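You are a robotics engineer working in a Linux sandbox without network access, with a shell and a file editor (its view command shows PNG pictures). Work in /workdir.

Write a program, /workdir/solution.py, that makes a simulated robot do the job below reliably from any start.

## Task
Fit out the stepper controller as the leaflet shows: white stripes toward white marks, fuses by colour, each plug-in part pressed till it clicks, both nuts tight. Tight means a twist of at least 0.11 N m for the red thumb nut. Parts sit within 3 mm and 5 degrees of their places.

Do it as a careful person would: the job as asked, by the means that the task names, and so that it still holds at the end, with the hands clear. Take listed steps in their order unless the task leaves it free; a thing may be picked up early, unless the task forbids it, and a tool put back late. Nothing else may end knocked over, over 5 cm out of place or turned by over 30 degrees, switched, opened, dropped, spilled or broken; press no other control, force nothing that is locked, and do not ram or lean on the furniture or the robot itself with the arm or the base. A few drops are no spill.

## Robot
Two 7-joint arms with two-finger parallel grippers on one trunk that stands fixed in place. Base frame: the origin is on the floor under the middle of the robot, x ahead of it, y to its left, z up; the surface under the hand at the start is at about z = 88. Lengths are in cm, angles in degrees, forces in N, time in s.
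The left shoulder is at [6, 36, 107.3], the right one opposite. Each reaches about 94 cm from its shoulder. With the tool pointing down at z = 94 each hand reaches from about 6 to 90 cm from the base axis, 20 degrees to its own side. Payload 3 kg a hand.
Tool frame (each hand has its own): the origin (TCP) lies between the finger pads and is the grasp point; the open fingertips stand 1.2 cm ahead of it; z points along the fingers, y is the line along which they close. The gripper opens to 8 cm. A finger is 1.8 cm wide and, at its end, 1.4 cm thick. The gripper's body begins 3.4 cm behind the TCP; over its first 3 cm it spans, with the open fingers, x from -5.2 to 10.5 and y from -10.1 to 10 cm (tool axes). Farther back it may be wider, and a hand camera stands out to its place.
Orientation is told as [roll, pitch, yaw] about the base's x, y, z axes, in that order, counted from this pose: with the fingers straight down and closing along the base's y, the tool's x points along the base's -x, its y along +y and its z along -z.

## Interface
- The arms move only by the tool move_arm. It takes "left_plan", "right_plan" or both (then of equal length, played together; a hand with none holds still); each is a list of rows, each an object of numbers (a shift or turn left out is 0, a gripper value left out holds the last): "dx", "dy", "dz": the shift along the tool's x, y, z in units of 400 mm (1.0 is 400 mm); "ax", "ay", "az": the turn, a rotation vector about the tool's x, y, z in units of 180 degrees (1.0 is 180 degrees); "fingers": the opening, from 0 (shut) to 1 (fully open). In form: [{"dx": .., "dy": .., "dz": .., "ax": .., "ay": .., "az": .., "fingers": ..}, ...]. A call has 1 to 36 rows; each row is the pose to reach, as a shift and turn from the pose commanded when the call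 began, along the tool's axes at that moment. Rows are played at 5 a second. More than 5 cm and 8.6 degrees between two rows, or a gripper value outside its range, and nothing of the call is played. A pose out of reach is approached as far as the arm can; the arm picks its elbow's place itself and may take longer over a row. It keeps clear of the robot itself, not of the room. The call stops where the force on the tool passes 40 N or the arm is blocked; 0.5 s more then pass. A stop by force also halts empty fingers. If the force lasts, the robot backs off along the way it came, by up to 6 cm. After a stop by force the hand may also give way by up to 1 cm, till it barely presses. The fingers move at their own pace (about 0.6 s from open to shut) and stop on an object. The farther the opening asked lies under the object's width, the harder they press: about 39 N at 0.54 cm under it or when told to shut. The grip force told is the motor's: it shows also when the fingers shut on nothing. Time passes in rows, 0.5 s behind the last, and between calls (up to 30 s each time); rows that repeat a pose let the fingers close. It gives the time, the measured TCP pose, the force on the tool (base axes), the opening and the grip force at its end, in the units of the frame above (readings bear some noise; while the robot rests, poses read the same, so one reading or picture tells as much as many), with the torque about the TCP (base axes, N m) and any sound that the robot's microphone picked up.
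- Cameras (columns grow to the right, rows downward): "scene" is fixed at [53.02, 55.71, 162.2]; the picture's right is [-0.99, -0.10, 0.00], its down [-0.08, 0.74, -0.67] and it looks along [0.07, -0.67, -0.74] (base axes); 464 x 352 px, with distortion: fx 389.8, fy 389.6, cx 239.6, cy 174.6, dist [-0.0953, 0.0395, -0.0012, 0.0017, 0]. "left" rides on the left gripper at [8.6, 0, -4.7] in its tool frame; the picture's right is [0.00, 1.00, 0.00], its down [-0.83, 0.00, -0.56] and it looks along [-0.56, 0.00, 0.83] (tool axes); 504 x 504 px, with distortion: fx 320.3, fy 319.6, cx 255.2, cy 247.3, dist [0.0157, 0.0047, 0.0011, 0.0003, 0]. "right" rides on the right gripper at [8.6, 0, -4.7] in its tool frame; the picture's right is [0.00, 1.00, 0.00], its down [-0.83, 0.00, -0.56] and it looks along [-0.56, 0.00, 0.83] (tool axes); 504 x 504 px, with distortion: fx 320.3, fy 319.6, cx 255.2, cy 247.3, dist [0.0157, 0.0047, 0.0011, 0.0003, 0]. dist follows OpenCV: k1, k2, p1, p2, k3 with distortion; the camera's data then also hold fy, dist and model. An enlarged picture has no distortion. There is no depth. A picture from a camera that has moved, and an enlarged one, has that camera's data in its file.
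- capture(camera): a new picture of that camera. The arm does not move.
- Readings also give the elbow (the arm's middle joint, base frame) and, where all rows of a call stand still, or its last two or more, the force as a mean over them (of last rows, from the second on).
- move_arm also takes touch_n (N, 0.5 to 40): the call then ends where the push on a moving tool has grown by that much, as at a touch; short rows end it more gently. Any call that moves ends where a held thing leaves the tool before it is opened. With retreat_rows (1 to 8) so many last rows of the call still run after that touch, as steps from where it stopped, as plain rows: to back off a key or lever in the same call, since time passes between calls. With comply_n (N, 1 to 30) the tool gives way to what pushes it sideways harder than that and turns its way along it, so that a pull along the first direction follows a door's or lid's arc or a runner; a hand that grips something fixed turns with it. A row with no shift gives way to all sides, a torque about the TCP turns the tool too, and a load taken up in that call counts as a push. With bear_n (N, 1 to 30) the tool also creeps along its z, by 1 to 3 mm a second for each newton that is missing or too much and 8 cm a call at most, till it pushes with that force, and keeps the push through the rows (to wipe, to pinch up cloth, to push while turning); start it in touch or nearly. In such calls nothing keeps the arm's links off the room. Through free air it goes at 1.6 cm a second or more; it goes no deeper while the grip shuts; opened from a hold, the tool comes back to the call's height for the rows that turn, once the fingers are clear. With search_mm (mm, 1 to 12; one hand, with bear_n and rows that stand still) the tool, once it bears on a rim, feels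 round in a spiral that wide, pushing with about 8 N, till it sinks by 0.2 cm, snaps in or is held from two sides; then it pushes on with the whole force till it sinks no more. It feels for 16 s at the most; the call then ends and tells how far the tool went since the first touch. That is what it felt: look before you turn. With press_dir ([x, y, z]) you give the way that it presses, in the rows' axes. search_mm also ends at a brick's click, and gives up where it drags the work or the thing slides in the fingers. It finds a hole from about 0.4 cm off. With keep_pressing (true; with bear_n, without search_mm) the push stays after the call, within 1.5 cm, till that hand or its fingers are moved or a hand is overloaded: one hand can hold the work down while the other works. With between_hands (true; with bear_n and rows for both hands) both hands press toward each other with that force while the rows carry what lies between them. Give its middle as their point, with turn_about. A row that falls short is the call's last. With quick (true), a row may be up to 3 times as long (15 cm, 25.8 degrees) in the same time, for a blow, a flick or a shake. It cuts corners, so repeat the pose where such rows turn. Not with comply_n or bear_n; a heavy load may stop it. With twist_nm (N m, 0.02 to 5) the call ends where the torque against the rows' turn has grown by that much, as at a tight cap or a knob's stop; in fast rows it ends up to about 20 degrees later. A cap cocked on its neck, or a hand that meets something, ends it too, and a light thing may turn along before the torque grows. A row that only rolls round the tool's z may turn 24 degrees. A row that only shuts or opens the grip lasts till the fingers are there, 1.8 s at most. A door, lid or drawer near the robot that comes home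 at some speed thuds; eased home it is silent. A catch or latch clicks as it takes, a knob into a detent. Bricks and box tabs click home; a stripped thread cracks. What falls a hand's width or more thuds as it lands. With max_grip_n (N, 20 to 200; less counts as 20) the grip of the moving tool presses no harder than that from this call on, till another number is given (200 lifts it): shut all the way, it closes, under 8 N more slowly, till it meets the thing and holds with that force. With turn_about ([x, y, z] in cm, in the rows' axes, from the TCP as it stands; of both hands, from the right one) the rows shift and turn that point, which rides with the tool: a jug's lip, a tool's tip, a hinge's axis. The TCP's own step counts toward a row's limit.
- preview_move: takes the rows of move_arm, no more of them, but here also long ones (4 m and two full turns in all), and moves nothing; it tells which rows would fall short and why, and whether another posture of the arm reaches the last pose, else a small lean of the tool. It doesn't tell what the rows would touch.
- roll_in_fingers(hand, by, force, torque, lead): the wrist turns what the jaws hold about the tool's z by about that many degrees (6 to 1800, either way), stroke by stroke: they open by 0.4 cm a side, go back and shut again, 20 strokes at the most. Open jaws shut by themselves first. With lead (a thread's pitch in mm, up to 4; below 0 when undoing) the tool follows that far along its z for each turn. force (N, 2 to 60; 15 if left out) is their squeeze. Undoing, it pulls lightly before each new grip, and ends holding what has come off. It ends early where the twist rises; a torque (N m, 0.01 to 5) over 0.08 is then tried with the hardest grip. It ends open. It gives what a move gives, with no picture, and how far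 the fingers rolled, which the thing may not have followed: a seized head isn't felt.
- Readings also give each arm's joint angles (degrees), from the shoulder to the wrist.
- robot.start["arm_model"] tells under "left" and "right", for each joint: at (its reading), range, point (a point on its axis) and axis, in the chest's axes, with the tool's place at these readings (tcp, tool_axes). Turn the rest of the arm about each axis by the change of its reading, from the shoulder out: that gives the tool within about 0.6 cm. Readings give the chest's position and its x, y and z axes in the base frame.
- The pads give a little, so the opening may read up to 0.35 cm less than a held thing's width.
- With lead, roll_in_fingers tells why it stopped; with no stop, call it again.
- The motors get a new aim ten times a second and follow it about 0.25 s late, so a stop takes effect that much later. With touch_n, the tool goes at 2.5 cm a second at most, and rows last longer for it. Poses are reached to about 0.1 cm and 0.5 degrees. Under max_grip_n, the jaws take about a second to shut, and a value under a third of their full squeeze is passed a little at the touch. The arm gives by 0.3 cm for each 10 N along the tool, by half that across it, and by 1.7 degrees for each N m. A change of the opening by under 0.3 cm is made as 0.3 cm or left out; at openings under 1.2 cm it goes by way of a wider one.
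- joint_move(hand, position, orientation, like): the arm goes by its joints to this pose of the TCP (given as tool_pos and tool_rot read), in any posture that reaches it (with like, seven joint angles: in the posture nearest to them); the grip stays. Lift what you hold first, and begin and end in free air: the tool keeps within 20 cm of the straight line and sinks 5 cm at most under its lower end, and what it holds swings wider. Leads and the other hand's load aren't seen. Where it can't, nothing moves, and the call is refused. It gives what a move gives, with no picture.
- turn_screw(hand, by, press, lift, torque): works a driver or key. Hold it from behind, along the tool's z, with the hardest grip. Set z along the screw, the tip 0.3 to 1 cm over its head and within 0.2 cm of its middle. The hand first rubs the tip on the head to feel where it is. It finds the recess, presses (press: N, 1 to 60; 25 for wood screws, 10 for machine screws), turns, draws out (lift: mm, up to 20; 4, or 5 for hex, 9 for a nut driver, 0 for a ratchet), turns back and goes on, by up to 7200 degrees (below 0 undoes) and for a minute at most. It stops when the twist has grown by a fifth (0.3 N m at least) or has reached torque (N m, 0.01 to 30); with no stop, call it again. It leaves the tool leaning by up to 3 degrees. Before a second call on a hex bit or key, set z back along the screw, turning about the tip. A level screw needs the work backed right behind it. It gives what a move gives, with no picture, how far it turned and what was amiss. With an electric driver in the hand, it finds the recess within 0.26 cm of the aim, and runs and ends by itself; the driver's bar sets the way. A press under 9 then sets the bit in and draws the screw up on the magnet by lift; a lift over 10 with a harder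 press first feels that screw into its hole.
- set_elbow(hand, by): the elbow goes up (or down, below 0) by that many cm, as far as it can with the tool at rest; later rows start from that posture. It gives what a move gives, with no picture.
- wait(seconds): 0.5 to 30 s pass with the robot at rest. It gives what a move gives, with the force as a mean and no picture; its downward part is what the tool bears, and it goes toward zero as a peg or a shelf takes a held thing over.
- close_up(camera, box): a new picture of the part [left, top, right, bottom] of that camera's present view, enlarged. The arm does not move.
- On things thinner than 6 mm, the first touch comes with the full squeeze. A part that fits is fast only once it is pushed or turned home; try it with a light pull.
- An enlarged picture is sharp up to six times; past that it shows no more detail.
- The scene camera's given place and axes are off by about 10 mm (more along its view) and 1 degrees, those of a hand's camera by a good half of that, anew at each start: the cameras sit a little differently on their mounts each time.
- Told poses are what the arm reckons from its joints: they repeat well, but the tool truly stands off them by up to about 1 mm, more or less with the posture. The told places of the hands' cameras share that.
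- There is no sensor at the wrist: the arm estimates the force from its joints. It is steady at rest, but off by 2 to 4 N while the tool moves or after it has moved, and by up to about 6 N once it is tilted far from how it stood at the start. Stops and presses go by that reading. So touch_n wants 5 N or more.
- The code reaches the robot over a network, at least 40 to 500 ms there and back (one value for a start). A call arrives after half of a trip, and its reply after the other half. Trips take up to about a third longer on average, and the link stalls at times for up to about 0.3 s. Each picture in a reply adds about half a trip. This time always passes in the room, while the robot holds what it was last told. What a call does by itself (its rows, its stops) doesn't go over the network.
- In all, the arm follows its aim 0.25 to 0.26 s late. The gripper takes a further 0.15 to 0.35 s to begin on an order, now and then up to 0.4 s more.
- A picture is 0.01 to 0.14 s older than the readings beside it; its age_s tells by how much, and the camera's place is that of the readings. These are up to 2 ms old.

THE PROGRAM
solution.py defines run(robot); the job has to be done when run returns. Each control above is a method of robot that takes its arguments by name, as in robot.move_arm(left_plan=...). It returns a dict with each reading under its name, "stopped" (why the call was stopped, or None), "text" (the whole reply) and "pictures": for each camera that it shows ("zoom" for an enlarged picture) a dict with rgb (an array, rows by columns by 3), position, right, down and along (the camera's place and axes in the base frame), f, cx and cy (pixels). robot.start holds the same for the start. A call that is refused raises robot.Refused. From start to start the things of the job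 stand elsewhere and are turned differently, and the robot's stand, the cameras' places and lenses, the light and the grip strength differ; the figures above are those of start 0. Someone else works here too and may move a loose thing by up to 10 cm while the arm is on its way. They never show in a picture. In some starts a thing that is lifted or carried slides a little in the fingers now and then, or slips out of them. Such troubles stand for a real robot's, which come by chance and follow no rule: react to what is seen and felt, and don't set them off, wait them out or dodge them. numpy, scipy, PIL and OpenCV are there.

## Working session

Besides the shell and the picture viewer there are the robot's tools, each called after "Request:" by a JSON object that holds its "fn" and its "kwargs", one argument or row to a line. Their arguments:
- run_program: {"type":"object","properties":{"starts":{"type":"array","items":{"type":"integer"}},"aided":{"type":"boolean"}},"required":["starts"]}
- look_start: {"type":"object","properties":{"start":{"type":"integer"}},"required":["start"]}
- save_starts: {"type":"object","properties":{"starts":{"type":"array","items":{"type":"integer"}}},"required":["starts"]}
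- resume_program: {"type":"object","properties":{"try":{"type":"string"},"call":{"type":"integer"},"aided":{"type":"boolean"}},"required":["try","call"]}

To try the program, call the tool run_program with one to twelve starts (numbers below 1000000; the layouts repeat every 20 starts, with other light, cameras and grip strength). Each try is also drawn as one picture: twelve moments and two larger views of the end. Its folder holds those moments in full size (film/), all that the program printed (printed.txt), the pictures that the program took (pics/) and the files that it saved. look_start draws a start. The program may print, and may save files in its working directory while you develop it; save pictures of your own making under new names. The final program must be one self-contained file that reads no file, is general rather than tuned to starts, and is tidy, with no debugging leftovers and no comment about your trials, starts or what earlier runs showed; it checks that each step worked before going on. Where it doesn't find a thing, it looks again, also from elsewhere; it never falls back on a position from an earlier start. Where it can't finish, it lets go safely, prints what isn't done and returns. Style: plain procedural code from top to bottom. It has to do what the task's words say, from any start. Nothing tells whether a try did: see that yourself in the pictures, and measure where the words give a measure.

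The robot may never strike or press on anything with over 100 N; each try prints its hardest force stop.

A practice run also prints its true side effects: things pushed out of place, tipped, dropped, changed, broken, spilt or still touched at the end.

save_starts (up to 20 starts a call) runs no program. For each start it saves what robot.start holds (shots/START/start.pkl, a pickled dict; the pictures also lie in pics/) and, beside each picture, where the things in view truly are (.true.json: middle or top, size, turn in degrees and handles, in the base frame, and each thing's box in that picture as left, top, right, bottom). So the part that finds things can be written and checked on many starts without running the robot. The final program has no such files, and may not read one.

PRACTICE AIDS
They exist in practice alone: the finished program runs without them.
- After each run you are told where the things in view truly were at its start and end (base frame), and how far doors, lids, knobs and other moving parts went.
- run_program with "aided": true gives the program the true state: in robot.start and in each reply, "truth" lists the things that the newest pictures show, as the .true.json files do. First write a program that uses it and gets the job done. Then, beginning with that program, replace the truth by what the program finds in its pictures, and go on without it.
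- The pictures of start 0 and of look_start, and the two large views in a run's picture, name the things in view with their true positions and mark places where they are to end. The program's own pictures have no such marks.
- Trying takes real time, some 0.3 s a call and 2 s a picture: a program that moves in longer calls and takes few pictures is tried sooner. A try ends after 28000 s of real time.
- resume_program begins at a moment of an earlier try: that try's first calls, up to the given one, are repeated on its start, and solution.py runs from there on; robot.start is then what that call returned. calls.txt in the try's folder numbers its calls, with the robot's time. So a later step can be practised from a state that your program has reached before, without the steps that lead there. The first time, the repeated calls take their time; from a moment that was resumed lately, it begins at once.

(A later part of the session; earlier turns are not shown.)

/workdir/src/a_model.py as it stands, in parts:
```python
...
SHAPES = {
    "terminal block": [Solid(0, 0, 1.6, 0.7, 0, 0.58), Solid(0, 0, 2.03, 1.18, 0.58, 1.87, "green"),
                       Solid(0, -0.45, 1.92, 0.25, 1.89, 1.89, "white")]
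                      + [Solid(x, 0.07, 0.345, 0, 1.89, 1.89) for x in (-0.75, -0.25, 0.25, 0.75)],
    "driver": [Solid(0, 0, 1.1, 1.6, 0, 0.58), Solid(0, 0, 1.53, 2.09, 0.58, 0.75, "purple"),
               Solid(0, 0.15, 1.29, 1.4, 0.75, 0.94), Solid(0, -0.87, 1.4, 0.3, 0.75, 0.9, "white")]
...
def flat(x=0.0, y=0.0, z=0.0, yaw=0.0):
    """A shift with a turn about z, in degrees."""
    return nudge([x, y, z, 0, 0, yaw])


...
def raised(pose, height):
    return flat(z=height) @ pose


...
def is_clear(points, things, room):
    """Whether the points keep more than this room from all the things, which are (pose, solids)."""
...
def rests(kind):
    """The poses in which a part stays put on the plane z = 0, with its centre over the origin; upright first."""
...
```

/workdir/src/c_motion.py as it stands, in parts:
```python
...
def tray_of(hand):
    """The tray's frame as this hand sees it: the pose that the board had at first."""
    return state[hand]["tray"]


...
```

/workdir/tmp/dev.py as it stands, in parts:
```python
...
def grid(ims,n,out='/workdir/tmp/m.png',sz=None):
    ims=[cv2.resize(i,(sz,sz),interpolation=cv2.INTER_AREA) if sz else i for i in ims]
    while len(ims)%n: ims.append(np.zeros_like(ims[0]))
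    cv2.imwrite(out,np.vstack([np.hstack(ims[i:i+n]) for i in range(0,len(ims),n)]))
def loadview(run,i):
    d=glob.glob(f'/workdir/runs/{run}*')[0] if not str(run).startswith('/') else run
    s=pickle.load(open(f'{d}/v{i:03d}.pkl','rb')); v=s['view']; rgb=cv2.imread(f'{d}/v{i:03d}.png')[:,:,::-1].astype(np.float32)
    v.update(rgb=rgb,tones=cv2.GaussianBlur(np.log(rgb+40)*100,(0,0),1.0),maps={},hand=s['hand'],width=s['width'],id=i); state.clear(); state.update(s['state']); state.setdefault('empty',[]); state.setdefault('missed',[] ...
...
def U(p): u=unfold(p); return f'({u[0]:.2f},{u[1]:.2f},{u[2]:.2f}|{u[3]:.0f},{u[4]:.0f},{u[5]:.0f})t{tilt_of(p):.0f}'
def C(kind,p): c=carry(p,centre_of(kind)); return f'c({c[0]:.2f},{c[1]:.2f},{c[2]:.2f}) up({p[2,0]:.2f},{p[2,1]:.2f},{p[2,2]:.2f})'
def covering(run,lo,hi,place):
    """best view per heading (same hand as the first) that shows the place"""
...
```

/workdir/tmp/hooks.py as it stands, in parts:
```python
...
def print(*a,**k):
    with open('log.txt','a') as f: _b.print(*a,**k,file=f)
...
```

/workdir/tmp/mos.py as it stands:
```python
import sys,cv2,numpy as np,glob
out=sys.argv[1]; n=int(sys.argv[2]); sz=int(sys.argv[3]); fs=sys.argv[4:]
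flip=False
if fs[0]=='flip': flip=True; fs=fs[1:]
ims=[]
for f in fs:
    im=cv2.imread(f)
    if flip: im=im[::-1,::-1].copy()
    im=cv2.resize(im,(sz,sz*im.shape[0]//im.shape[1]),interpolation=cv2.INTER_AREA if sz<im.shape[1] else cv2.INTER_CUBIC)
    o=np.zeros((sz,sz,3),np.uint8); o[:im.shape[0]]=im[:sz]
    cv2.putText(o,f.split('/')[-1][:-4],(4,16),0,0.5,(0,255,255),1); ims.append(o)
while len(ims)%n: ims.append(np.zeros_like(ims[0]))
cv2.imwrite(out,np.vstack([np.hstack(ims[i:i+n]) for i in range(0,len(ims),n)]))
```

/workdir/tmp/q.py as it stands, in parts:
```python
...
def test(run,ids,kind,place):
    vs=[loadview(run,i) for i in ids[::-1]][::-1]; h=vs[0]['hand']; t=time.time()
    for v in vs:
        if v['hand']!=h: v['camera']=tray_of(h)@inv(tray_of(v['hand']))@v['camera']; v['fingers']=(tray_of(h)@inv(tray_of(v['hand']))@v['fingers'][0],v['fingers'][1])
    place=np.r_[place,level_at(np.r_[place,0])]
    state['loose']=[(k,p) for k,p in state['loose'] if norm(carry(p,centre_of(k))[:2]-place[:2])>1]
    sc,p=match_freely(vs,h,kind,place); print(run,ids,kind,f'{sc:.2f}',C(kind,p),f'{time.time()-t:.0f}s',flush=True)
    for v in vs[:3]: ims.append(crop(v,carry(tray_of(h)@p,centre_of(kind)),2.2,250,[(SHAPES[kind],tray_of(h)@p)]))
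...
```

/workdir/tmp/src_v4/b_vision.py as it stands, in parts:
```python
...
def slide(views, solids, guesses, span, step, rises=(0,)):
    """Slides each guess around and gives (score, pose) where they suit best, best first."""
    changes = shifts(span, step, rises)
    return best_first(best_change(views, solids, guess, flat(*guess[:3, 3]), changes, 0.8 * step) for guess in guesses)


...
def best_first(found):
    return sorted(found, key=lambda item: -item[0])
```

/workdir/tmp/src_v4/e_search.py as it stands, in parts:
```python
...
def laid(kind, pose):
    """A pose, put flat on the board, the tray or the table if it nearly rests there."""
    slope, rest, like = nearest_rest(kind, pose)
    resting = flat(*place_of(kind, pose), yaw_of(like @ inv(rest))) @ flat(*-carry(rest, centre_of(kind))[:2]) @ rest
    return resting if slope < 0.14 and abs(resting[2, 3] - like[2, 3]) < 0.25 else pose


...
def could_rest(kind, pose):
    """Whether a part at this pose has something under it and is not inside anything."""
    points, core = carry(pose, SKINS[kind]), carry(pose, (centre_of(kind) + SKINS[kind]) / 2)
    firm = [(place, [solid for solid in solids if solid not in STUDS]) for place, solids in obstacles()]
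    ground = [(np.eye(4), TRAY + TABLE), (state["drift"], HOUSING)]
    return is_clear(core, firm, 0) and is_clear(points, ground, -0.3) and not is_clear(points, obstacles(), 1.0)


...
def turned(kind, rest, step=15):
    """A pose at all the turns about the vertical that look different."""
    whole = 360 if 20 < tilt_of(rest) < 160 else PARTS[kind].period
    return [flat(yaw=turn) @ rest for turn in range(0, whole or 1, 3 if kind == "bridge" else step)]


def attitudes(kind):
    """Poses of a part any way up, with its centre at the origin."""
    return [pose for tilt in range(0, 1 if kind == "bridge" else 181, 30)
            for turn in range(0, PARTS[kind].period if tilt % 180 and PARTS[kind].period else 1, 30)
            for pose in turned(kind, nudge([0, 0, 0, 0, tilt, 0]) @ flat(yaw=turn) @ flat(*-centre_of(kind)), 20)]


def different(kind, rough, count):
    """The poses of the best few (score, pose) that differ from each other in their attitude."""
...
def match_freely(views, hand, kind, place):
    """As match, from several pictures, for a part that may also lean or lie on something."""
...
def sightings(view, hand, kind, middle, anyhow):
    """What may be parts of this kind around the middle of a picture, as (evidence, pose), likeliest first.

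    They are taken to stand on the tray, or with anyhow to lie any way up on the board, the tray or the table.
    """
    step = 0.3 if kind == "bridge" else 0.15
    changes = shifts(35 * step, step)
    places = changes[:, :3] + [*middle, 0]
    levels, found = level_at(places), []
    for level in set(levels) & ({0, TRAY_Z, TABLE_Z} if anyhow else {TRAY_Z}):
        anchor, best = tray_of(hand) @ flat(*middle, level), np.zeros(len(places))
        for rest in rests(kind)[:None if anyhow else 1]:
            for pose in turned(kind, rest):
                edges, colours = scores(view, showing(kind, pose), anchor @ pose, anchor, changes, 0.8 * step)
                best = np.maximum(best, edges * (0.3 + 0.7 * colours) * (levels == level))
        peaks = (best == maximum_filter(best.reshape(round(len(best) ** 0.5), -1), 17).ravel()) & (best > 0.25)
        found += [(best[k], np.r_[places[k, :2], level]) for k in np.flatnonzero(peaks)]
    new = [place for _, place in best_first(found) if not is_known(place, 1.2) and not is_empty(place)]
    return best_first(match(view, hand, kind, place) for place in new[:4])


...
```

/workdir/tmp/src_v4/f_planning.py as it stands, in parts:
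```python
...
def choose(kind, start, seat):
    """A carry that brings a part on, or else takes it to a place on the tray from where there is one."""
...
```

View /workdir/tmp/m.png

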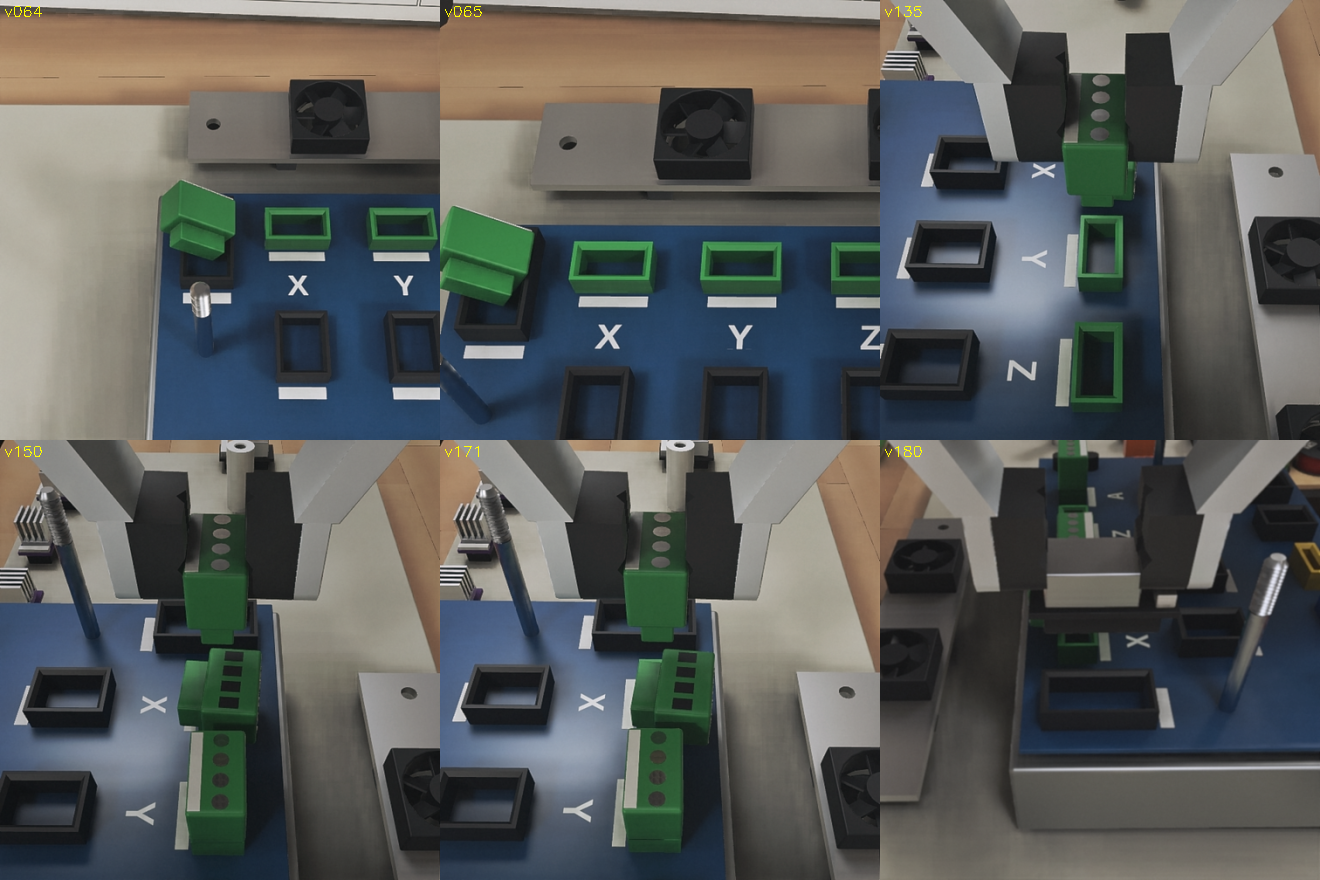

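```bash
cd /workdir; sed -n 207,232p runs/029_start89/log.txt | cut -c1-330; sed -n 183,196p runs/029_start91/log.txt | cut -c1-330; rm -f tmp/m.png; python3 tmp/mos.py tmp/m.png 3 440 flip runs/029_start89/v117.png runs/029_start89/v120.png runs/029_start89/v121.png runs/029_start91/v085.png runs/029_start91/v088.png runs/029_start91/v089.png; cat tmp/q.py tmp/dev.py
```

```text
DROP bridge 0.47 [-3.4   6.34  4.44] []
Trying again: the left hand did not get the bridge to where it was sent
[v117] [v118] [v119] m bridge 0.16 (-0.15,10.73,-3.75|0.0,0.0,0.6)
[v120] [v121] [v122] [v123] [v124] [v125] [v126] [v127] [v128] [v129] [v130] m bridge 0.21 (0.77,10.77,-3.75|0.0,-0.0,173.8)
[v131] m bridge 0.18 (0.84,10.31,-2.94|-0.0,-0.0,174.8)
[v132] m bridge 0.22 (0.26,10.70,-3.75|0.0,-0.0,174.8)
[v133] [v134] m bridge 0.18 (-0.15,9.80,-1.70|0.0,0.0,174.7)
m bridge 0.23 (4.84,22.73,-5.36|0.0,0.0,2.8)
[v135] m bridge 0.20 (0.04,9.95,-1.69|0.0,0.0,173.1)
[v136] [v137] [v138] [v139] m bridge 0.16 (1.66,10.00,-1.70|-0.0,-0.0,173.0)
[v140] m bridge 0.16 (0.30,10.49,-2.95|0.0,0.0,172.9)
m bridge 0.29 (11.18,24.30,-5.35|-0.0,-0.0,3.0)
[v141] [v142] [v143] [v144] [v145] [v146] [v147] [v148] [v149] [v150] INSPECT bridge 0.13 at [11.18 24.3  -6.15] c [ 9.75 23.58 -4.27] (9.74,23.55,-4.73|-4.1,2.1,6.2) t=2719
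    c560 join r position=[36, -46, 116] orientation=[0, 0, 45] like=[-16, -45, 0, 145, 0, 80, -62] [ 55.54 -31.1   21.9 ] h=18.75 F [-1.2, -0.7, 0.9] Tz 0.18 w 7.95 | 
[v151] [v152] m bridge 0.16 (-0.11,10.02,-2.95|0.0,0.0,177.3)
[v153] [v154] [v155] [v156] [v157] [v158] [v159] [v160] m bridge 0.19 (0.07,10.15,-2.94|-0.0,-0.0,177.7)
[v161] m bridge 0.18 (0.23,10.99,-3.75|0.0,0.0,174.4)
[v162] m bridge 0.18 (0.89,9.59,-1.70|-0.0,0.0,174.9)
[v163] m bridge 0.19 (0.33,10.39,-2.95|-0.0,-0.0,174.6)
[v164] m bridge 0.19 (0.22,10.95,-3.75|0.0,0.0,174.6)
[v165] m bridge 0.18 (0.04,10.89,-3.75|0.0,-0.0,171.9)
[v166] [v167] [v168]     c582 join l position=[36, 46, 116] orientation=[0, 0, -45] like=[-16, -45, 0, 145, 0, 80, -62] [-36.37 -32.48  21.78] h=18.73 F [1.0, 0.2, 0.2] Tz 0.01 w 8.01 | 
[v169] [v170] [v171] [v172] [v173] [v174] [v175] [v176] [v177] [v178] [v179] [v180] [v181] [v182] [v183] [v184] [v185] m bridge 0.18 (-32.89,18.88,-5.35|-0.0,0.0,0.5)
[v186] Not done: no bridge was found
== nut [-8.   0.3] call 603 t=3451
  plan left hold (0.00,0.00,1.60|0.0,0.0,0.0) g 2 w1.60 from (22.58,-0.04,-3.75|0.0,0.0,0.0) L0 to (-7.95,0.32,3.30|0.0,0.0,0.3) L0
DROP bridge 0.48 [-3.41  6.34  4.44] []
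Trying again: the left hand did not get the bridge to where it was sent
[v085] [v086] [v087] [v088] [v089] [v090] [v091] [v092] [v093]     c394 join l position=[36, 46, 116] orientation=[0, 0, -45] like=[-16, -45, 0, 145, 0, 80, -62] [-41.55 -22.39  21.82] h=18.82 F [1.1, -0.6, 0.6] Tz 0.03 w 8.0 | 
[v094] [v095] [v096] [v097] [v098] [v099] m bridge 0.17 (-0.00,8.54,-3.75|0.0,-0.0,-0.8)
[v100] [v101] [v102] m bridge 0.18 (-0.51,8.39,-2.95|0.0,-0.0,0.3)
[v103] [v104] [v105] [v106] [v107] m bridge 0.17 (-2.36,8.00,-1.70|0.0,0.0,0.2)
[v108] m bridge 0.19 (-0.79,8.41,-2.95|0.0,0.0,0.3)
[v109] [v110] [v111] [v112] [v113] [v114] [v115] [v116] [v117] m bridge 0.26 (11.75,20.74,-6.14|-0.0,0.0,5.1)
[v118] [v119] [v120] m bridge 0.21 (14.86,22.57,-4.10|0.0,0.0,110.8)
[v121] [v122] [v123] [v124] [v125] [v126] [v127] INSPECT bridge 0.18 at [11.75 20.74 -6.15] c [11.97 19.92 -4.66] (11.94,19.92,-5.12|0.0,2.8,7.5) t=2442
    c439 join r position=[36, -46, 116] orientation=[0, 0, 45] like=[-16, -45, 0, 145, 0, 80, -62] [ 50.54 -18.88  21.8 ] h=18.85 F [-1.6, 1.9, 0.4] Tz 0.15 w 8.0 | 
[v128] [v129] [v130] [v131] [v132] [v133] [v134] [v135] [v136] [v137] [v138] [v139] [v140] [v141] [v142] [v143] [v144] [v145] [v146] [v147] [v148] [v149] [v150] m bridge 0.29 (11.99,20.08,-5.35|0.0,0.0,5.1)
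[v151] [v152] [v153] [v154] Not done: no bridge was found
== nut [-8.   0.3] call 470 t=3007
exec(open('/workdir/tmp/dev.py').read())
ims=[]
def test(run,ids,kind,place):
    vs=[loadview(run,i) for i in ids[::-1]][::-1]; h=vs[0]['hand']; t=time.time()
    for v in vs:
        if v['hand']!=h: v['camera']=tray_of(h)@inv(tray_of(v['hand']))@v['camera']; v['fingers']=(tray_of(h)@inv(tray_of(v['hand']))@v['fingers'][0],v['fingers'][1])
    place=np.r_[place,level_at(np.r_[place,0])]
    state['loose']=[(k,p) for k,p in state['loose'] if norm(carry(p,centre_of(k))[:2]-place[:2])>1]
    sc,p=match_freely(vs,h,kind,place); print(run,ids,kind,f'{sc:.2f}',C(kind,p),f'{time.time()-t:.0f}s',flush=True)
    for v in vs[:3]: ims.append(crop(v,carry(tray_of(h)@p,centre_of(kind)),2.2,250,[(SHAPES[kind],tray_of(h)@p)]))
if __name__=='__main__':
    print(covering('022_start60',59,75,[3.5,-3.5,0]))
    test('022_start60',(61,71),'relay',[3.5,-3.0])
    test('022_start67',(45,46,47),'driver',[-15,1.6])
    print(covering('022_start60',59,160,[-5.8,-12,-6]),covering('022_start60',59,160,[29.5,0,-6]),covering('022_start67',92,146,[-6.6,-2.6,0]),covering('022_start66',60,140,[14,-6.3,-3.75]))
    grid(ims,5)
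import pickle,glob,sys,time,os
for _f in sorted(glob.glob('/workdir/src/[a-y]_*.py')): exec(compile(open(_f).read(),_f,'exec'))
np.set_printoptions(precision=3,suppress=True,linewidth=170)
def draw(view,items,k=1,im=None,blockers=()):
    if im is None: im=cv2.resize((255*(view['rgb'][:,:,::-1]/255.)**0.8).astype(np.uint8),None,fx=k,fy=k,interpolation=cv2.INTER_CUBIC)
    for so,M in items:
        P,_=outline({**view,'blockers':list(blockers)},so,M,max(0.05,4/k/pixels_per_cm(view,M)))
        for u in (project(view,carry(M,P))+.5)*k-.5: cv2.circle(im,tuple(np.round(u).astype(int)),0 if k<2 else 1,(255,0,255),-1)
    return im
def grid(ims,n,out='/workdir/tmp/m.png',sz=None):
    ims=[cv2.resize(i,(sz,sz),interpolation=cv2.INTER_AREA) if sz else i for i in ims]
    while len(ims)%n: ims.append(np.zeros_like(ims[0]))
    cv2.imwrite(out,np.vstack([np.hstack(ims[i:i+n]) for i in range(0,len(ims),n)]))
def loadview(run,i):
    d=glob.glob(f'/workdir/runs/{run}*')[0] if not str(run).startswith('/') else run
    s=pickle.load(open(f'{d}/v{i:03d}.pkl','rb')); v=s['view']; rgb=cv2.imread(f'{d}/v{i:03d}.png')[:,:,::-1].astype(np.float32)
    v.update(rgb=rgb,tones=cv2.GaussianBlur(np.log(rgb+40)*100,(0,0),1.0),maps={},hand=s['hand'],width=s['width'],id=i); state.clear(); state.update(s['state']); state.setdefault('empty',[]); state.setdefault('missed',[]); state.setdefault('stands',[]); state.setdefault('done',len(state.get('fitted',[]))); state[s['hand']]['aim']=v['tool']; state['reply']={s['hand']+'_gripper_width':s['width']}; v['blockers']=[]; v['fingers']=fingers_of(s['hand']); return v
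def crop(v,p,half,sz=450,items=(),bl=()):
    c=project(v,p); s=half*pixels_per_cm(v,flat(*p)); k=sz/2/s
    M=np.array([[k,0,sz/2-k*c[0]],[0,k,sz/2-k*c[1]]])
    im=cv2.warpAffine((255*(v['rgb'][:,:,::-1]/255.)**0.7).astype(np.uint8),M,(sz,sz),flags=cv2.INTER_CUBIC)
    for so,P in items:
        pts,_=outline({**v,'blockers':list(bl)},so,P,half/25)
        for u in project(v,carry(P,pts))@M[:,:2].T+M[:,2]: cv2.circle(im,tuple(np.round(u).astype(int)),1,(255,0,255),-1)
    return im
def U(p): u=unfold(p); return f'({u[0]:.2f},{u[1]:.2f},{u[2]:.2f}|{u[3]:.0f},{u[4]:.0f},{u[5]:.0f})t{tilt_of(p):.0f}'
def C(kind,p): c=carry(p,centre_of(kind)); return f'c({c[0]:.2f},{c[1]:.2f},{c[2]:.2f}) up({p[2,0]:.2f},{p[2,1]:.2f},{p[2,2]:.2f})'
def covering(run,lo,hi,place):
    """best view per heading (same hand as the first) that shows the place"""
    d=glob.glob(f'/workdir/runs/{run}*')[0]; best={}
    for i in range(lo,hi+1):
        if not os.path.exists(f'{d}/v{i:03d}.pkl'): continue
        s=pickle.load(open(f'{d}/v{i:03d}.pkl','rb')); v=s['view']; T=s['state'][s['hand']]['tray']
        px=project(v,carry(T,np.add(place,[0,0,1]))); off=abs(px-v['size']/2).max()
        key=(s['hand'],round(yaw_of(v['tool'])/20))
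        if off<200 and (key not in best or off<best[key][0]): best[key]=(off,i)
    return sorted((k,i) for k,(o,i) in best.items())
```

View /workdir/tmp/m.png

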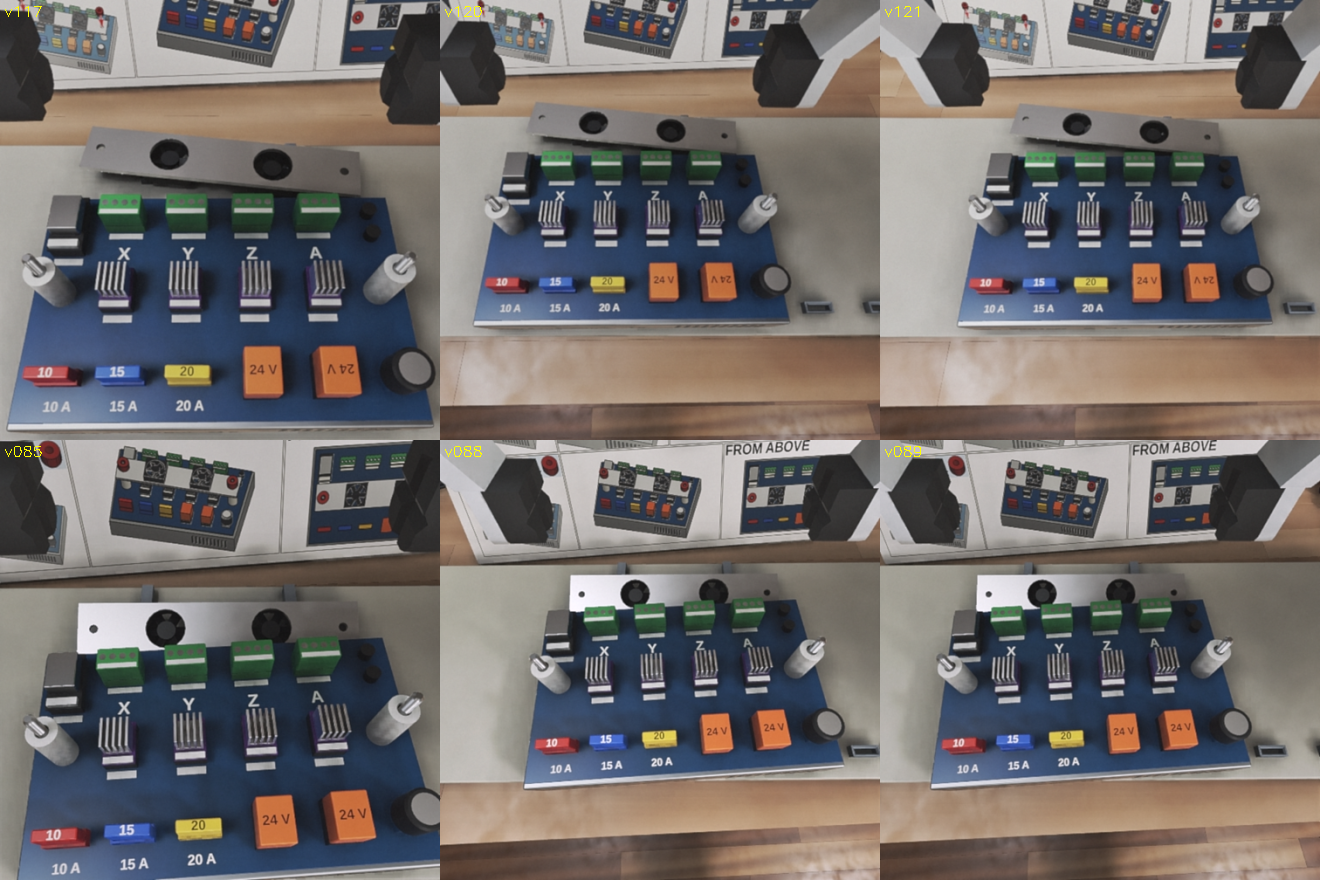

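```bash
cd /workdir; python3 - <<'E'
p='src/e_search.py'; s=open(p).read()
old='''    return best_first(match(view, hand, kind, place) for place in new[:4])
'''
new='''    on_sockets = [place + [0, 0, 0.7] for place in new[:2] if place[2] == 0]
    return best_first(match(view, hand, kind, place) for place in new[:4] + on_sockets)
'''
assert old in s
open(p,'w').write(s.replace(old,new))
E
cat > tmp/q4.py <<'E'
exec(open('/workdir/tmp/q.py').read().split("if __name__")[0])
_m=match
def match(v,h,k,p):
    r=_m(v,h,k,p); print('   m',p,f'{r[0]:.2f}',U(r[1])); return r
for i,mid in ((64,(-7.8,4.4)),(65,(-4.8,8.1)),(66,(-4.8,-1.5))):
    v=loadview('029_start106',i); t=time.time()
    sightings(v,v['hand'],'terminal block',np.array(mid),True); print(i,time.time()-t)
print(covering('029_start106',64,133,[-8,4.4,0.5]))
E
python3 tmp/q4.py
```

```text
   m [-8.1   6.65 -3.75] 0.00 (-8.20,6.65,-1.86|23,178,-0)t180
   m [-5.25  3.95  0.  ] 0.00 (-5.20,3.97,1.88|-179,2,-2)t179
   m [-7.95  4.4   0.  ] 0.00 (-8.45,3.51,0.64|25,124,115)t95
   m [-4.8   6.35 -3.75] 0.00 (-4.90,5.19,-3.16|-0,127,127)t90
   m [-5.25  3.95  0.7 ] 0.37 (-5.25,3.94,2.59|2,177,5)t176
64 7.6566002368927
   m [-8.55  4.35  0.  ] 0.00 (-8.64,3.53,0.61|22,122,124)t90
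   m [-1.5   4.05  0.  ] 0.00 (-1.64,3.91,1.86|-177,-3,3)t176
   m [-5.1   4.05  0.  ] 0.00 (-5.01,5.23,0.59|85,2,-0)t85
   m [-1.95  6.3  -3.75] 0.00 (-1.95,5.34,-3.16|-0,127,127)t90
   m [-8.55  4.35  0.7 ] 0.48 (-8.58,3.19,1.28|-93,17,-7)t94
   m [-1.5   4.05  0.7 ] 0.36 (-1.59,3.89,2.54|3,-177,-7)t174
65 9.769541501998901
   m [-4.95  3.6   0.  ] 0.00 (-5.02,5.22,0.58|85,3,-0)t85
   m [-2.1  3.6  0. ] 0.00 (-1.63,4.25,1.96|3,-177,-2)t177
   m [-7.65  3.75  0.  ] 0.00 (-8.49,3.46,0.61|21,122,118)t92
   m [-8.25 -5.55  0.  ] 0.24 (-7.60,-5.66,-0.00|0,0,1)t0
   m [-4.95  3.6   0.7 ] 0.26 (-4.72,3.50,2.58|6,-173,-4)t173
   m [-2.1  3.6  0.7] 0.34 (-1.60,3.84,2.58|3,-178,-4)t177
66 9.937465906143188
[(('left', -4), 89), (('left', 2), 116), (('right', -2), 107), (('right', 0), 64), (('right', 3), 77)]
```

```bash
cd /workdir; cat > tmp/q4.py <<'E'
exec(open('/workdir/tmp/q.py').read().split("if __name__")[0])
R='029_start106'
for pl in ([-8,4.4],[-7.83,4.4],[-8.55,4.35],[-5.2,4.0],[-1.6,3.9],[1.7,4.2]):
    c=[i for k,i in covering(R,64,133,[*pl,0.5]) if k[0]=='right']
    test(R,c,'terminal block',pl)
grid(ims,6)
E
rm -f tmp/m.png; python3 tmp/q4.py
```

```text
029_start106 [107, 64, 77] terminal block 0.00 c(-8.30,4.29,1.07) up(0.56,0.83,0.01) 16s
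029_start106 [107, 64, 77] terminal block 0.25 c(-8.01,3.99,1.30) up(-0.05,-0.39,-0.92) 16s
029_start106 [107, 64, 77] terminal block 0.38 c(-8.22,4.27,1.15) up(0.16,0.99,-0.03) 13s
029_start106 [107, 65, 77] terminal block 0.00 c(-5.09,4.59,-0.24) up(0.02,-0.29,-0.96) 15s
029_start106 [108, 65, 78] terminal block 0.00 c(-1.66,4.51,-0.01) up(0.16,-0.30,-0.94) 13s
029_start106 [108, 67, 78] terminal block 0.00 c(1.72,4.56,-0.07) up(0.14,-0.31,-0.94) 13s
```

View /workdir/tmp/m.png

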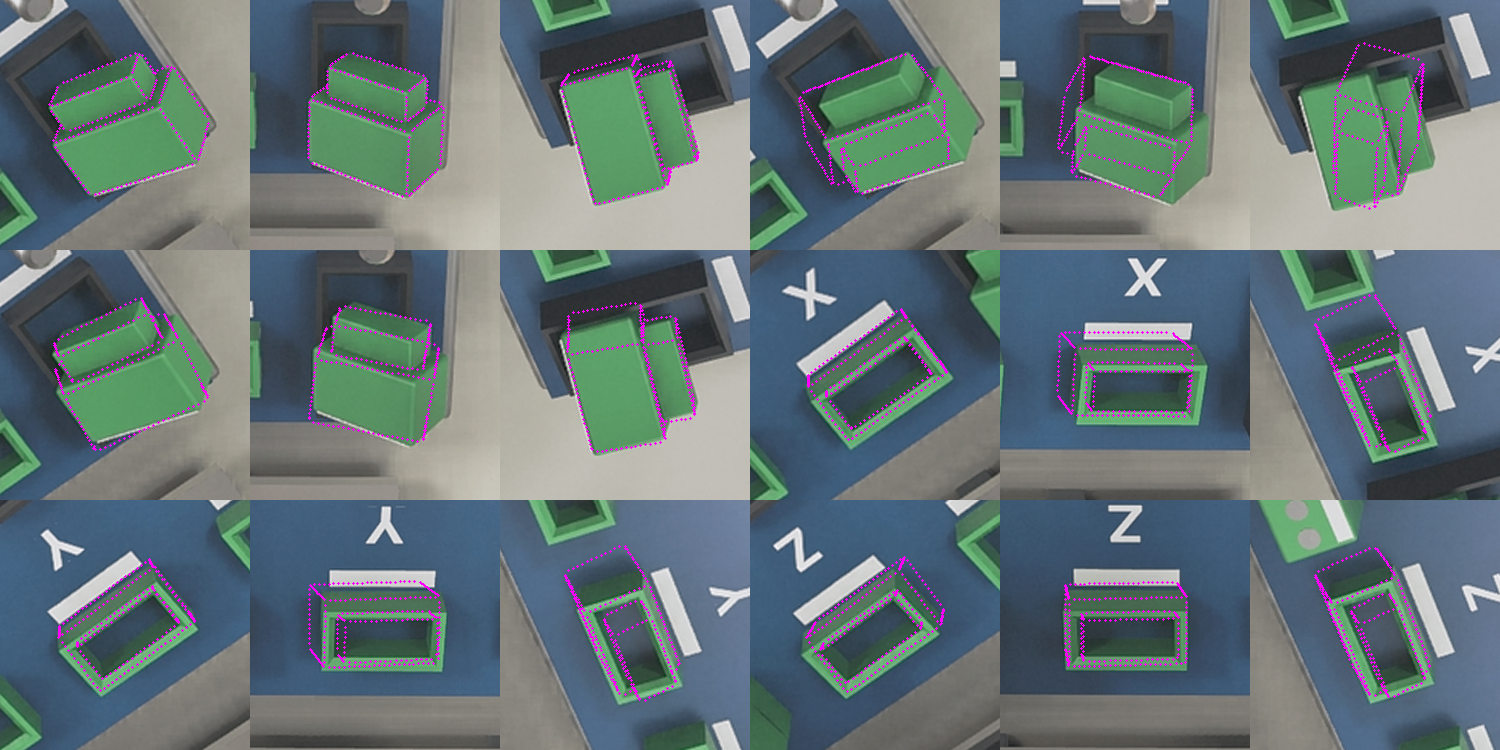

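```bash
cd /workdir; python3 - <<'E'
p='src/e_search.py'; s=open(p).read()
s=s.replace("for place in new[:2] if place[2] == 0]","for place in new[:4] if place[2] == 0]")
s=s.replace("return is_clear(core, firm, 0) and","return is_clear(core, firm, -0.2) and")
open(p,'w').write(s)
E
cat > tmp/q4.py <<'E'
exec(open('/workdir/tmp/q.py').read().split("if __name__")[0])
R='029_start106'
_m=match
def match(v,h,k,p):
    r=_m(v,h,k,p); print('   m',p,f'{r[0]:.2f}',U(r[1])); return r
for i,mid in ((64,(-7.8,4.4)),(65,(-4.8,8.1))):
    v=loadview(R,i); t=time.time()
    sightings(v,v['hand'],'terminal block',np.array(mid),True); print(i,time.time()-t)
for pl in ([-8,4.4],[-7.83,4.4],[-8.55,4.35],[-8.3,4.2],[-5.2,4.0],[-1.6,3.9]):
    c=[i for k,i in covering(R,64,133,[*pl,0.5]) if k[0]=='right']
    test(R,c,'terminal block',pl)
E
python3 tmp/q4.py
```

```text
   m [-8.1   6.65 -3.75] 0.00 (-8.20,6.65,-1.86|23,178,-0)t180
   m [-5.25  3.95  0.  ] 0.00 (-5.20,3.97,1.88|-179,2,-2)t179
   m [-7.95  4.4   0.  ] 0.00 (-8.45,3.51,0.64|25,124,115)t95
   m [-4.8   6.35 -3.75] 0.00 (-4.90,5.19,-3.16|-0,127,127)t90
   m [-5.25  3.95  0.7 ] 0.37 (-5.25,3.94,2.59|2,177,5)t176
   m [-7.95  4.4   0.7 ] 0.45 (-8.40,3.14,1.27|25,124,114)t96
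64 6.565907955169678
   m [-8.55  4.35  0.  ] 0.00 (-8.64,3.53,0.61|22,122,124)t90
   m [-1.5   4.05  0.  ] 0.00 (-1.64,3.91,1.86|-177,-3,3)t176
   m [-5.1   4.05  0.  ] 0.00 (-5.01,5.23,0.59|85,2,-0)t85
   m [-1.95  6.3  -3.75] 0.00 (-1.95,5.34,-3.16|-0,127,127)t90
   m [-8.55  4.35  0.7 ] 0.48 (-8.58,3.19,1.28|-93,17,-7)t94
   m [-1.5   4.05  0.7 ] 0.36 (-1.59,3.89,2.54|3,-177,-7)t174
   m [-5.1   4.05  0.7 ] 0.26 (-4.66,4.83,1.29|85,-5,1)t85
65 9.314424991607666
029_start106 [107, 64, 77] terminal block 0.77 c(-8.30,4.29,1.08) up(0.57,0.82,0.02) 13s
029_start106 [107, 64, 77] terminal block 0.77 c(-8.30,4.29,1.08) up(0.58,0.82,0.02) 13s
029_start106 [107, 64, 77] terminal block 0.77 c(-8.30,4.29,1.08) up(0.58,0.82,0.02) 13s
029_start106 [107, 64, 77] terminal block 0.77 c(-8.30,4.28,1.09) up(0.58,0.81,0.02) 13s
029_start106 [107, 65, 77] terminal block 0.00 c(-5.09,4.59,-0.24) up(0.02,-0.29,-0.96) 18s
029_start106 [108, 65, 78] terminal block 0.00 c(-1.66,4.51,-0.01) up(0.16,-0.30,-0.94) 14s
```

```bash
cd /workdir; cat > tmp/q4.py <<'E'
exec(open('/workdir/tmp/q.py').read().split("if __name__")[0])
R='029_start106'
vs=[loadview(R,i) for i in (107,64,77)]
sc,p=match_freely(vs,'right','terminal block',np.array([-8,4.4,0]))
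pl=choose('terminal block',laid('terminal block',p),flat(1.7,4.4,0.1)); print(pl.hand,pl.hold.grade,pl.hold.width,U(pl.end))
test(R,(33,34,35),'terminal block',[-20.4,10.6])
test(R,(37,38,39),'terminal block',[-22,9.5])
grid(ims,3)
E
rm -f tmp/m.png; python3 tmp/q4.py; sed -n 33,42p runs/029_start106/log.txt | cut -c1-250
```

```text
right 0 2.598902694791194 (-15.01,0.44,-2.69|-34,-106,-108)t89
029_start106 (33, 34, 35) terminal block 0.51 c(-20.49,10.78,-3.19) up(0.01,1.00,0.01) 18s
029_start106 (37, 38, 39) terminal block 0.41 c(-21.89,9.73,-3.23) up(-0.01,1.00,-0.09) 18s
[v031] Trying again: the terminal block is not where it was seen
    c70 join r position=[36, -46, 116] orientation=[0, 0, 45] like=[-16, -45, 0, 145, 0, 80, -62] [ 34.4  -32.59  21.81]  F [1.4, -0.5, 0.5] Tz 0.1 w 2.39 | 
[v032] m terminal block 0.37 (-20.48,11.81,-3.18|89.8,-0.7,-1.7)t90
[v033] [v034] [v035] INSPECT terminal block 0.40 at [-20.5   10.75  -3.75] c [-20.5   10.41  -3.17] (-20.57,9.35,-3.08|-94.8,2.0,-4.0)t95 t=310
  plan left hold (-0.00,-0.88,1.61|75.9,-75.9,64.8)t99 g 1 w2.03 from (-20.57,9.35,-3.16|-90.0,2.9,-2.9)t90 L9 to (-22.00,8.44,-3.16|-90.0,-0.0,-0.0)t90 L9
[v036] held 0.30 (-0.06,0.05,-0.05|0.0,0.0,-0.0)      c87 move l bear_n=5 [-21.9   10.15  -2.28]  F [-0.6, 0.5, 4.2] Tz 0.08 w 2.01 | 
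[v037] [v038] [v039] INSPECT terminal block 0.41 at [-22.     9.5   -3.75] c [-21.91   9.74  -3.23] (-21.90,8.68,-3.14|-0.1,-131.9,-121.3)t95 t=404
  plan left hold (0.00,0.75,1.75|-69.3,69.3,69.3)t90 g 1 w2.03 from (-21.90,8.67,-3.16|0.5,-127.0,-127.0)t90 L0 to (-4.40,-5.45,0.00|0.0,0.0,180.0) L90
[v040] held 0.14 (0.01,0.09,0.40|-0.0,-0.0,-0.2) SLID     c104 move l bear_n=5 [-4.49 -6.03  1.3 ]  F [-1.8, -0.7, 5.6] Tz 0.46 w 2.01 | 
[v041] [v042] [v043] INSPECT terminal block 0.78 at [-4.4  -5.45  0.  ] c [-4.51 -5.25  0.82] (-4.52,-5.24,1.88|0.4,179.5,-0.8)t179 t=502
```

View /workdir/tmp/m.png

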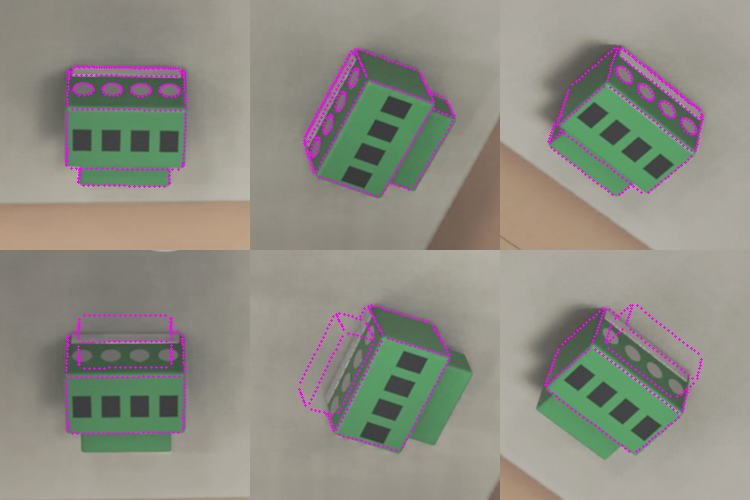

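```bash
cd /workdir; cat > tmp/q4.py <<'E'
exec(open('/workdir/tmp/q.py').read().split("if __name__")[0])
R='029_start106'; kind='terminal block'
views=[loadview(R,i) for i in (39,38,37)][::-1]; hand='left'; place=np.array([-22,9.5,-3.75]); T=inv(tray_of(hand))
guesses = [tray_of(hand) @ flat(*place) @ raised(pose, 1.5) for pose in attitudes(kind)]
t=time.time()
rough = slide(views, SHAPES[kind], guesses, 1.25, 0.25, np.arange(-1.2, 1.6, 0.3)); print(len(guesses),time.time()-t)
for p in different(kind,rough,14):
    print([f'{s:.2f}' for s,q in rough if q is p],C(kind,T@p),U(T@p))
t=time.time()
g=[tray_of(hand)@flat(*place)@pose for rest in rests(kind) for pose in turned(kind,rest)]
rough = slide(views, SHAPES[kind], g, 1.25, 0.125); print(len(g),time.time()-t)
for p in different(kind,rough,6):
    print([f'{s:.2f}' for s,q in rough if q is p],C(kind,T@p),U(T@p))
E
python3 tmp/q4.py; grep -h -o "INSPECT [a-z ]* [0-9.]*" runs/02[2-9]_*/log.txt | awk '{s=$NF; $NF=""; print $0, int(s*10)/10}' | sort | uniq -c
```

```text
1116 15.590384721755981
['3.27'] c(-21.76,10.25,-3.15) up(0.25,-0.43,-0.87) (-22.02,9.79,-2.23|-153,-0,-20)t150
['3.23'] c(-21.76,10.25,-3.15) up(-0.25,0.43,-0.87) (-22.02,9.79,-2.23|0,161,37)t150
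['3.04'] c(-21.76,10.00,-3.15) up(-0.00,1.00,0.00) (-21.57,8.96,-3.15|11,-122,-122)t90
['2.98'] c(-22.01,10.00,-3.15) up(-0.00,0.00,-1.00) (-22.01,10.00,-2.09|-180,0,0)t180
['2.89'] c(-22.00,9.75,-2.85) up(-0.00,0.00,-1.00) (-22.00,9.75,-1.79|-0,180,0)t180
['2.87'] c(-22.01,10.00,-3.15) up(0.43,0.25,-0.87) (-21.51,9.82,-2.23|13,-151,-17)t150
['2.86'] c(-22.01,10.00,-2.85) up(0.75,-0.43,-0.50) (-22.87,9.69,-2.32|-137,12,-72)t120
['2.86'] c(-22.01,10.00,-2.85) up(-0.43,0.75,0.50) (-22.17,9.09,-3.38|-13,75,124)t60
['2.86'] c(-22.00,9.75,-2.85) up(0.00,-1.00,0.00) (-21.82,8.70,-2.85|-90,-8,8)t90
['2.85'] c(-22.26,10.00,-3.15) up(-0.43,-0.25,-0.87) (-21.76,9.82,-2.23|-162,-14,40)t150
['2.83'] c(-22.01,10.25,-3.15) up(0.00,-0.87,-0.50) (-22.17,11.16,-2.62|-13,151,-87)t120
['2.81'] c(-21.76,10.00,-3.15) up(-0.75,0.43,-0.50) (-22.68,10.00,-2.62|31,117,18)t120
['2.79'] c(-22.01,10.25,-3.15) up(-0.00,0.87,-0.50) (-22.17,11.16,-2.62|120,10,6)t120
['2.78'] c(-22.01,10.00,-3.15) up(0.43,0.75,0.50) (-22.17,9.09,-3.68|-28,-77,-140)t60
144 1.7536451816558838
['3.10'] c(-21.88,10.13,-3.16) up(-0.00,1.00,0.00) (-21.88,11.19,-3.16|90,-0,-0)t90
['3.08'] c(-21.88,9.75,-3.16) up(-0.00,1.00,0.00) (-21.88,8.69,-3.16|-0,127,127)t90
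['3.03'] c(-21.88,10.13,-3.16) up(0.00,-1.00,0.00) (-21.88,11.19,-3.16|0,-127,127)t90
['2.99'] c(-21.88,9.75,-3.16) up(0.00,-1.00,0.00) (-21.88,8.69,-3.16|-90,-0,-0)t90
['2.83'] c(-21.88,9.88,-2.92) up(-0.00,0.00,-1.00) (-21.88,9.88,-1.86|-180,0,0)t180
['2.80'] c(-21.88,9.88,-2.92) up(-0.00,0.00,-1.00) (-21.88,9.88,-1.86|-0,180,0)t180
      7 INSPECT blue fuse  0.7
      2 INSPECT bridge  0.1
      5 INSPECT driver  0.6
     14 INSPECT driver  0.7
      3 INSPECT driver  0.8
      7 INSPECT knob  0
      1 INSPECT knob  0.3
      1 INSPECT knob  0.4
      2 INSPECT knob  0.5
      1 INSPECT knob  0.6
     11 INSPECT knob  0.7
      1 INSPECT knob  0.8
      2 INSPECT module  0.8
      1 INSPECT nut  0
      2 INSPECT nut  0.8
     12 INSPECT pillar  0
      7 INSPECT pillar  0.1
      6 INSPECT pillar  0.2
      1 INSPECT pillar  0.3
      3 INSPECT pillar  0.6
      2 INSPECT pillar  0.7
      2 INSPECT red fuse  0
      1 INSPECT red fuse  0.6
      8 INSPECT red fuse  0.8
     19 INSPECT relay  0.8
      1 INSPECT terminal block  0
      2 INSPECT terminal block  0.4
      2 INSPECT terminal block  0.5
     10 INSPECT terminal block  0.6
     27 INSPECT terminal block  0.7
      6 INSPECT terminal block  0.8
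      1 INSPECT yellow fuse  0
      5 INSPECT yellow fuse  0.6
      4 INSPECT yellow fuse  0.7
      1 INSPECT yellow fuse  0.8
```

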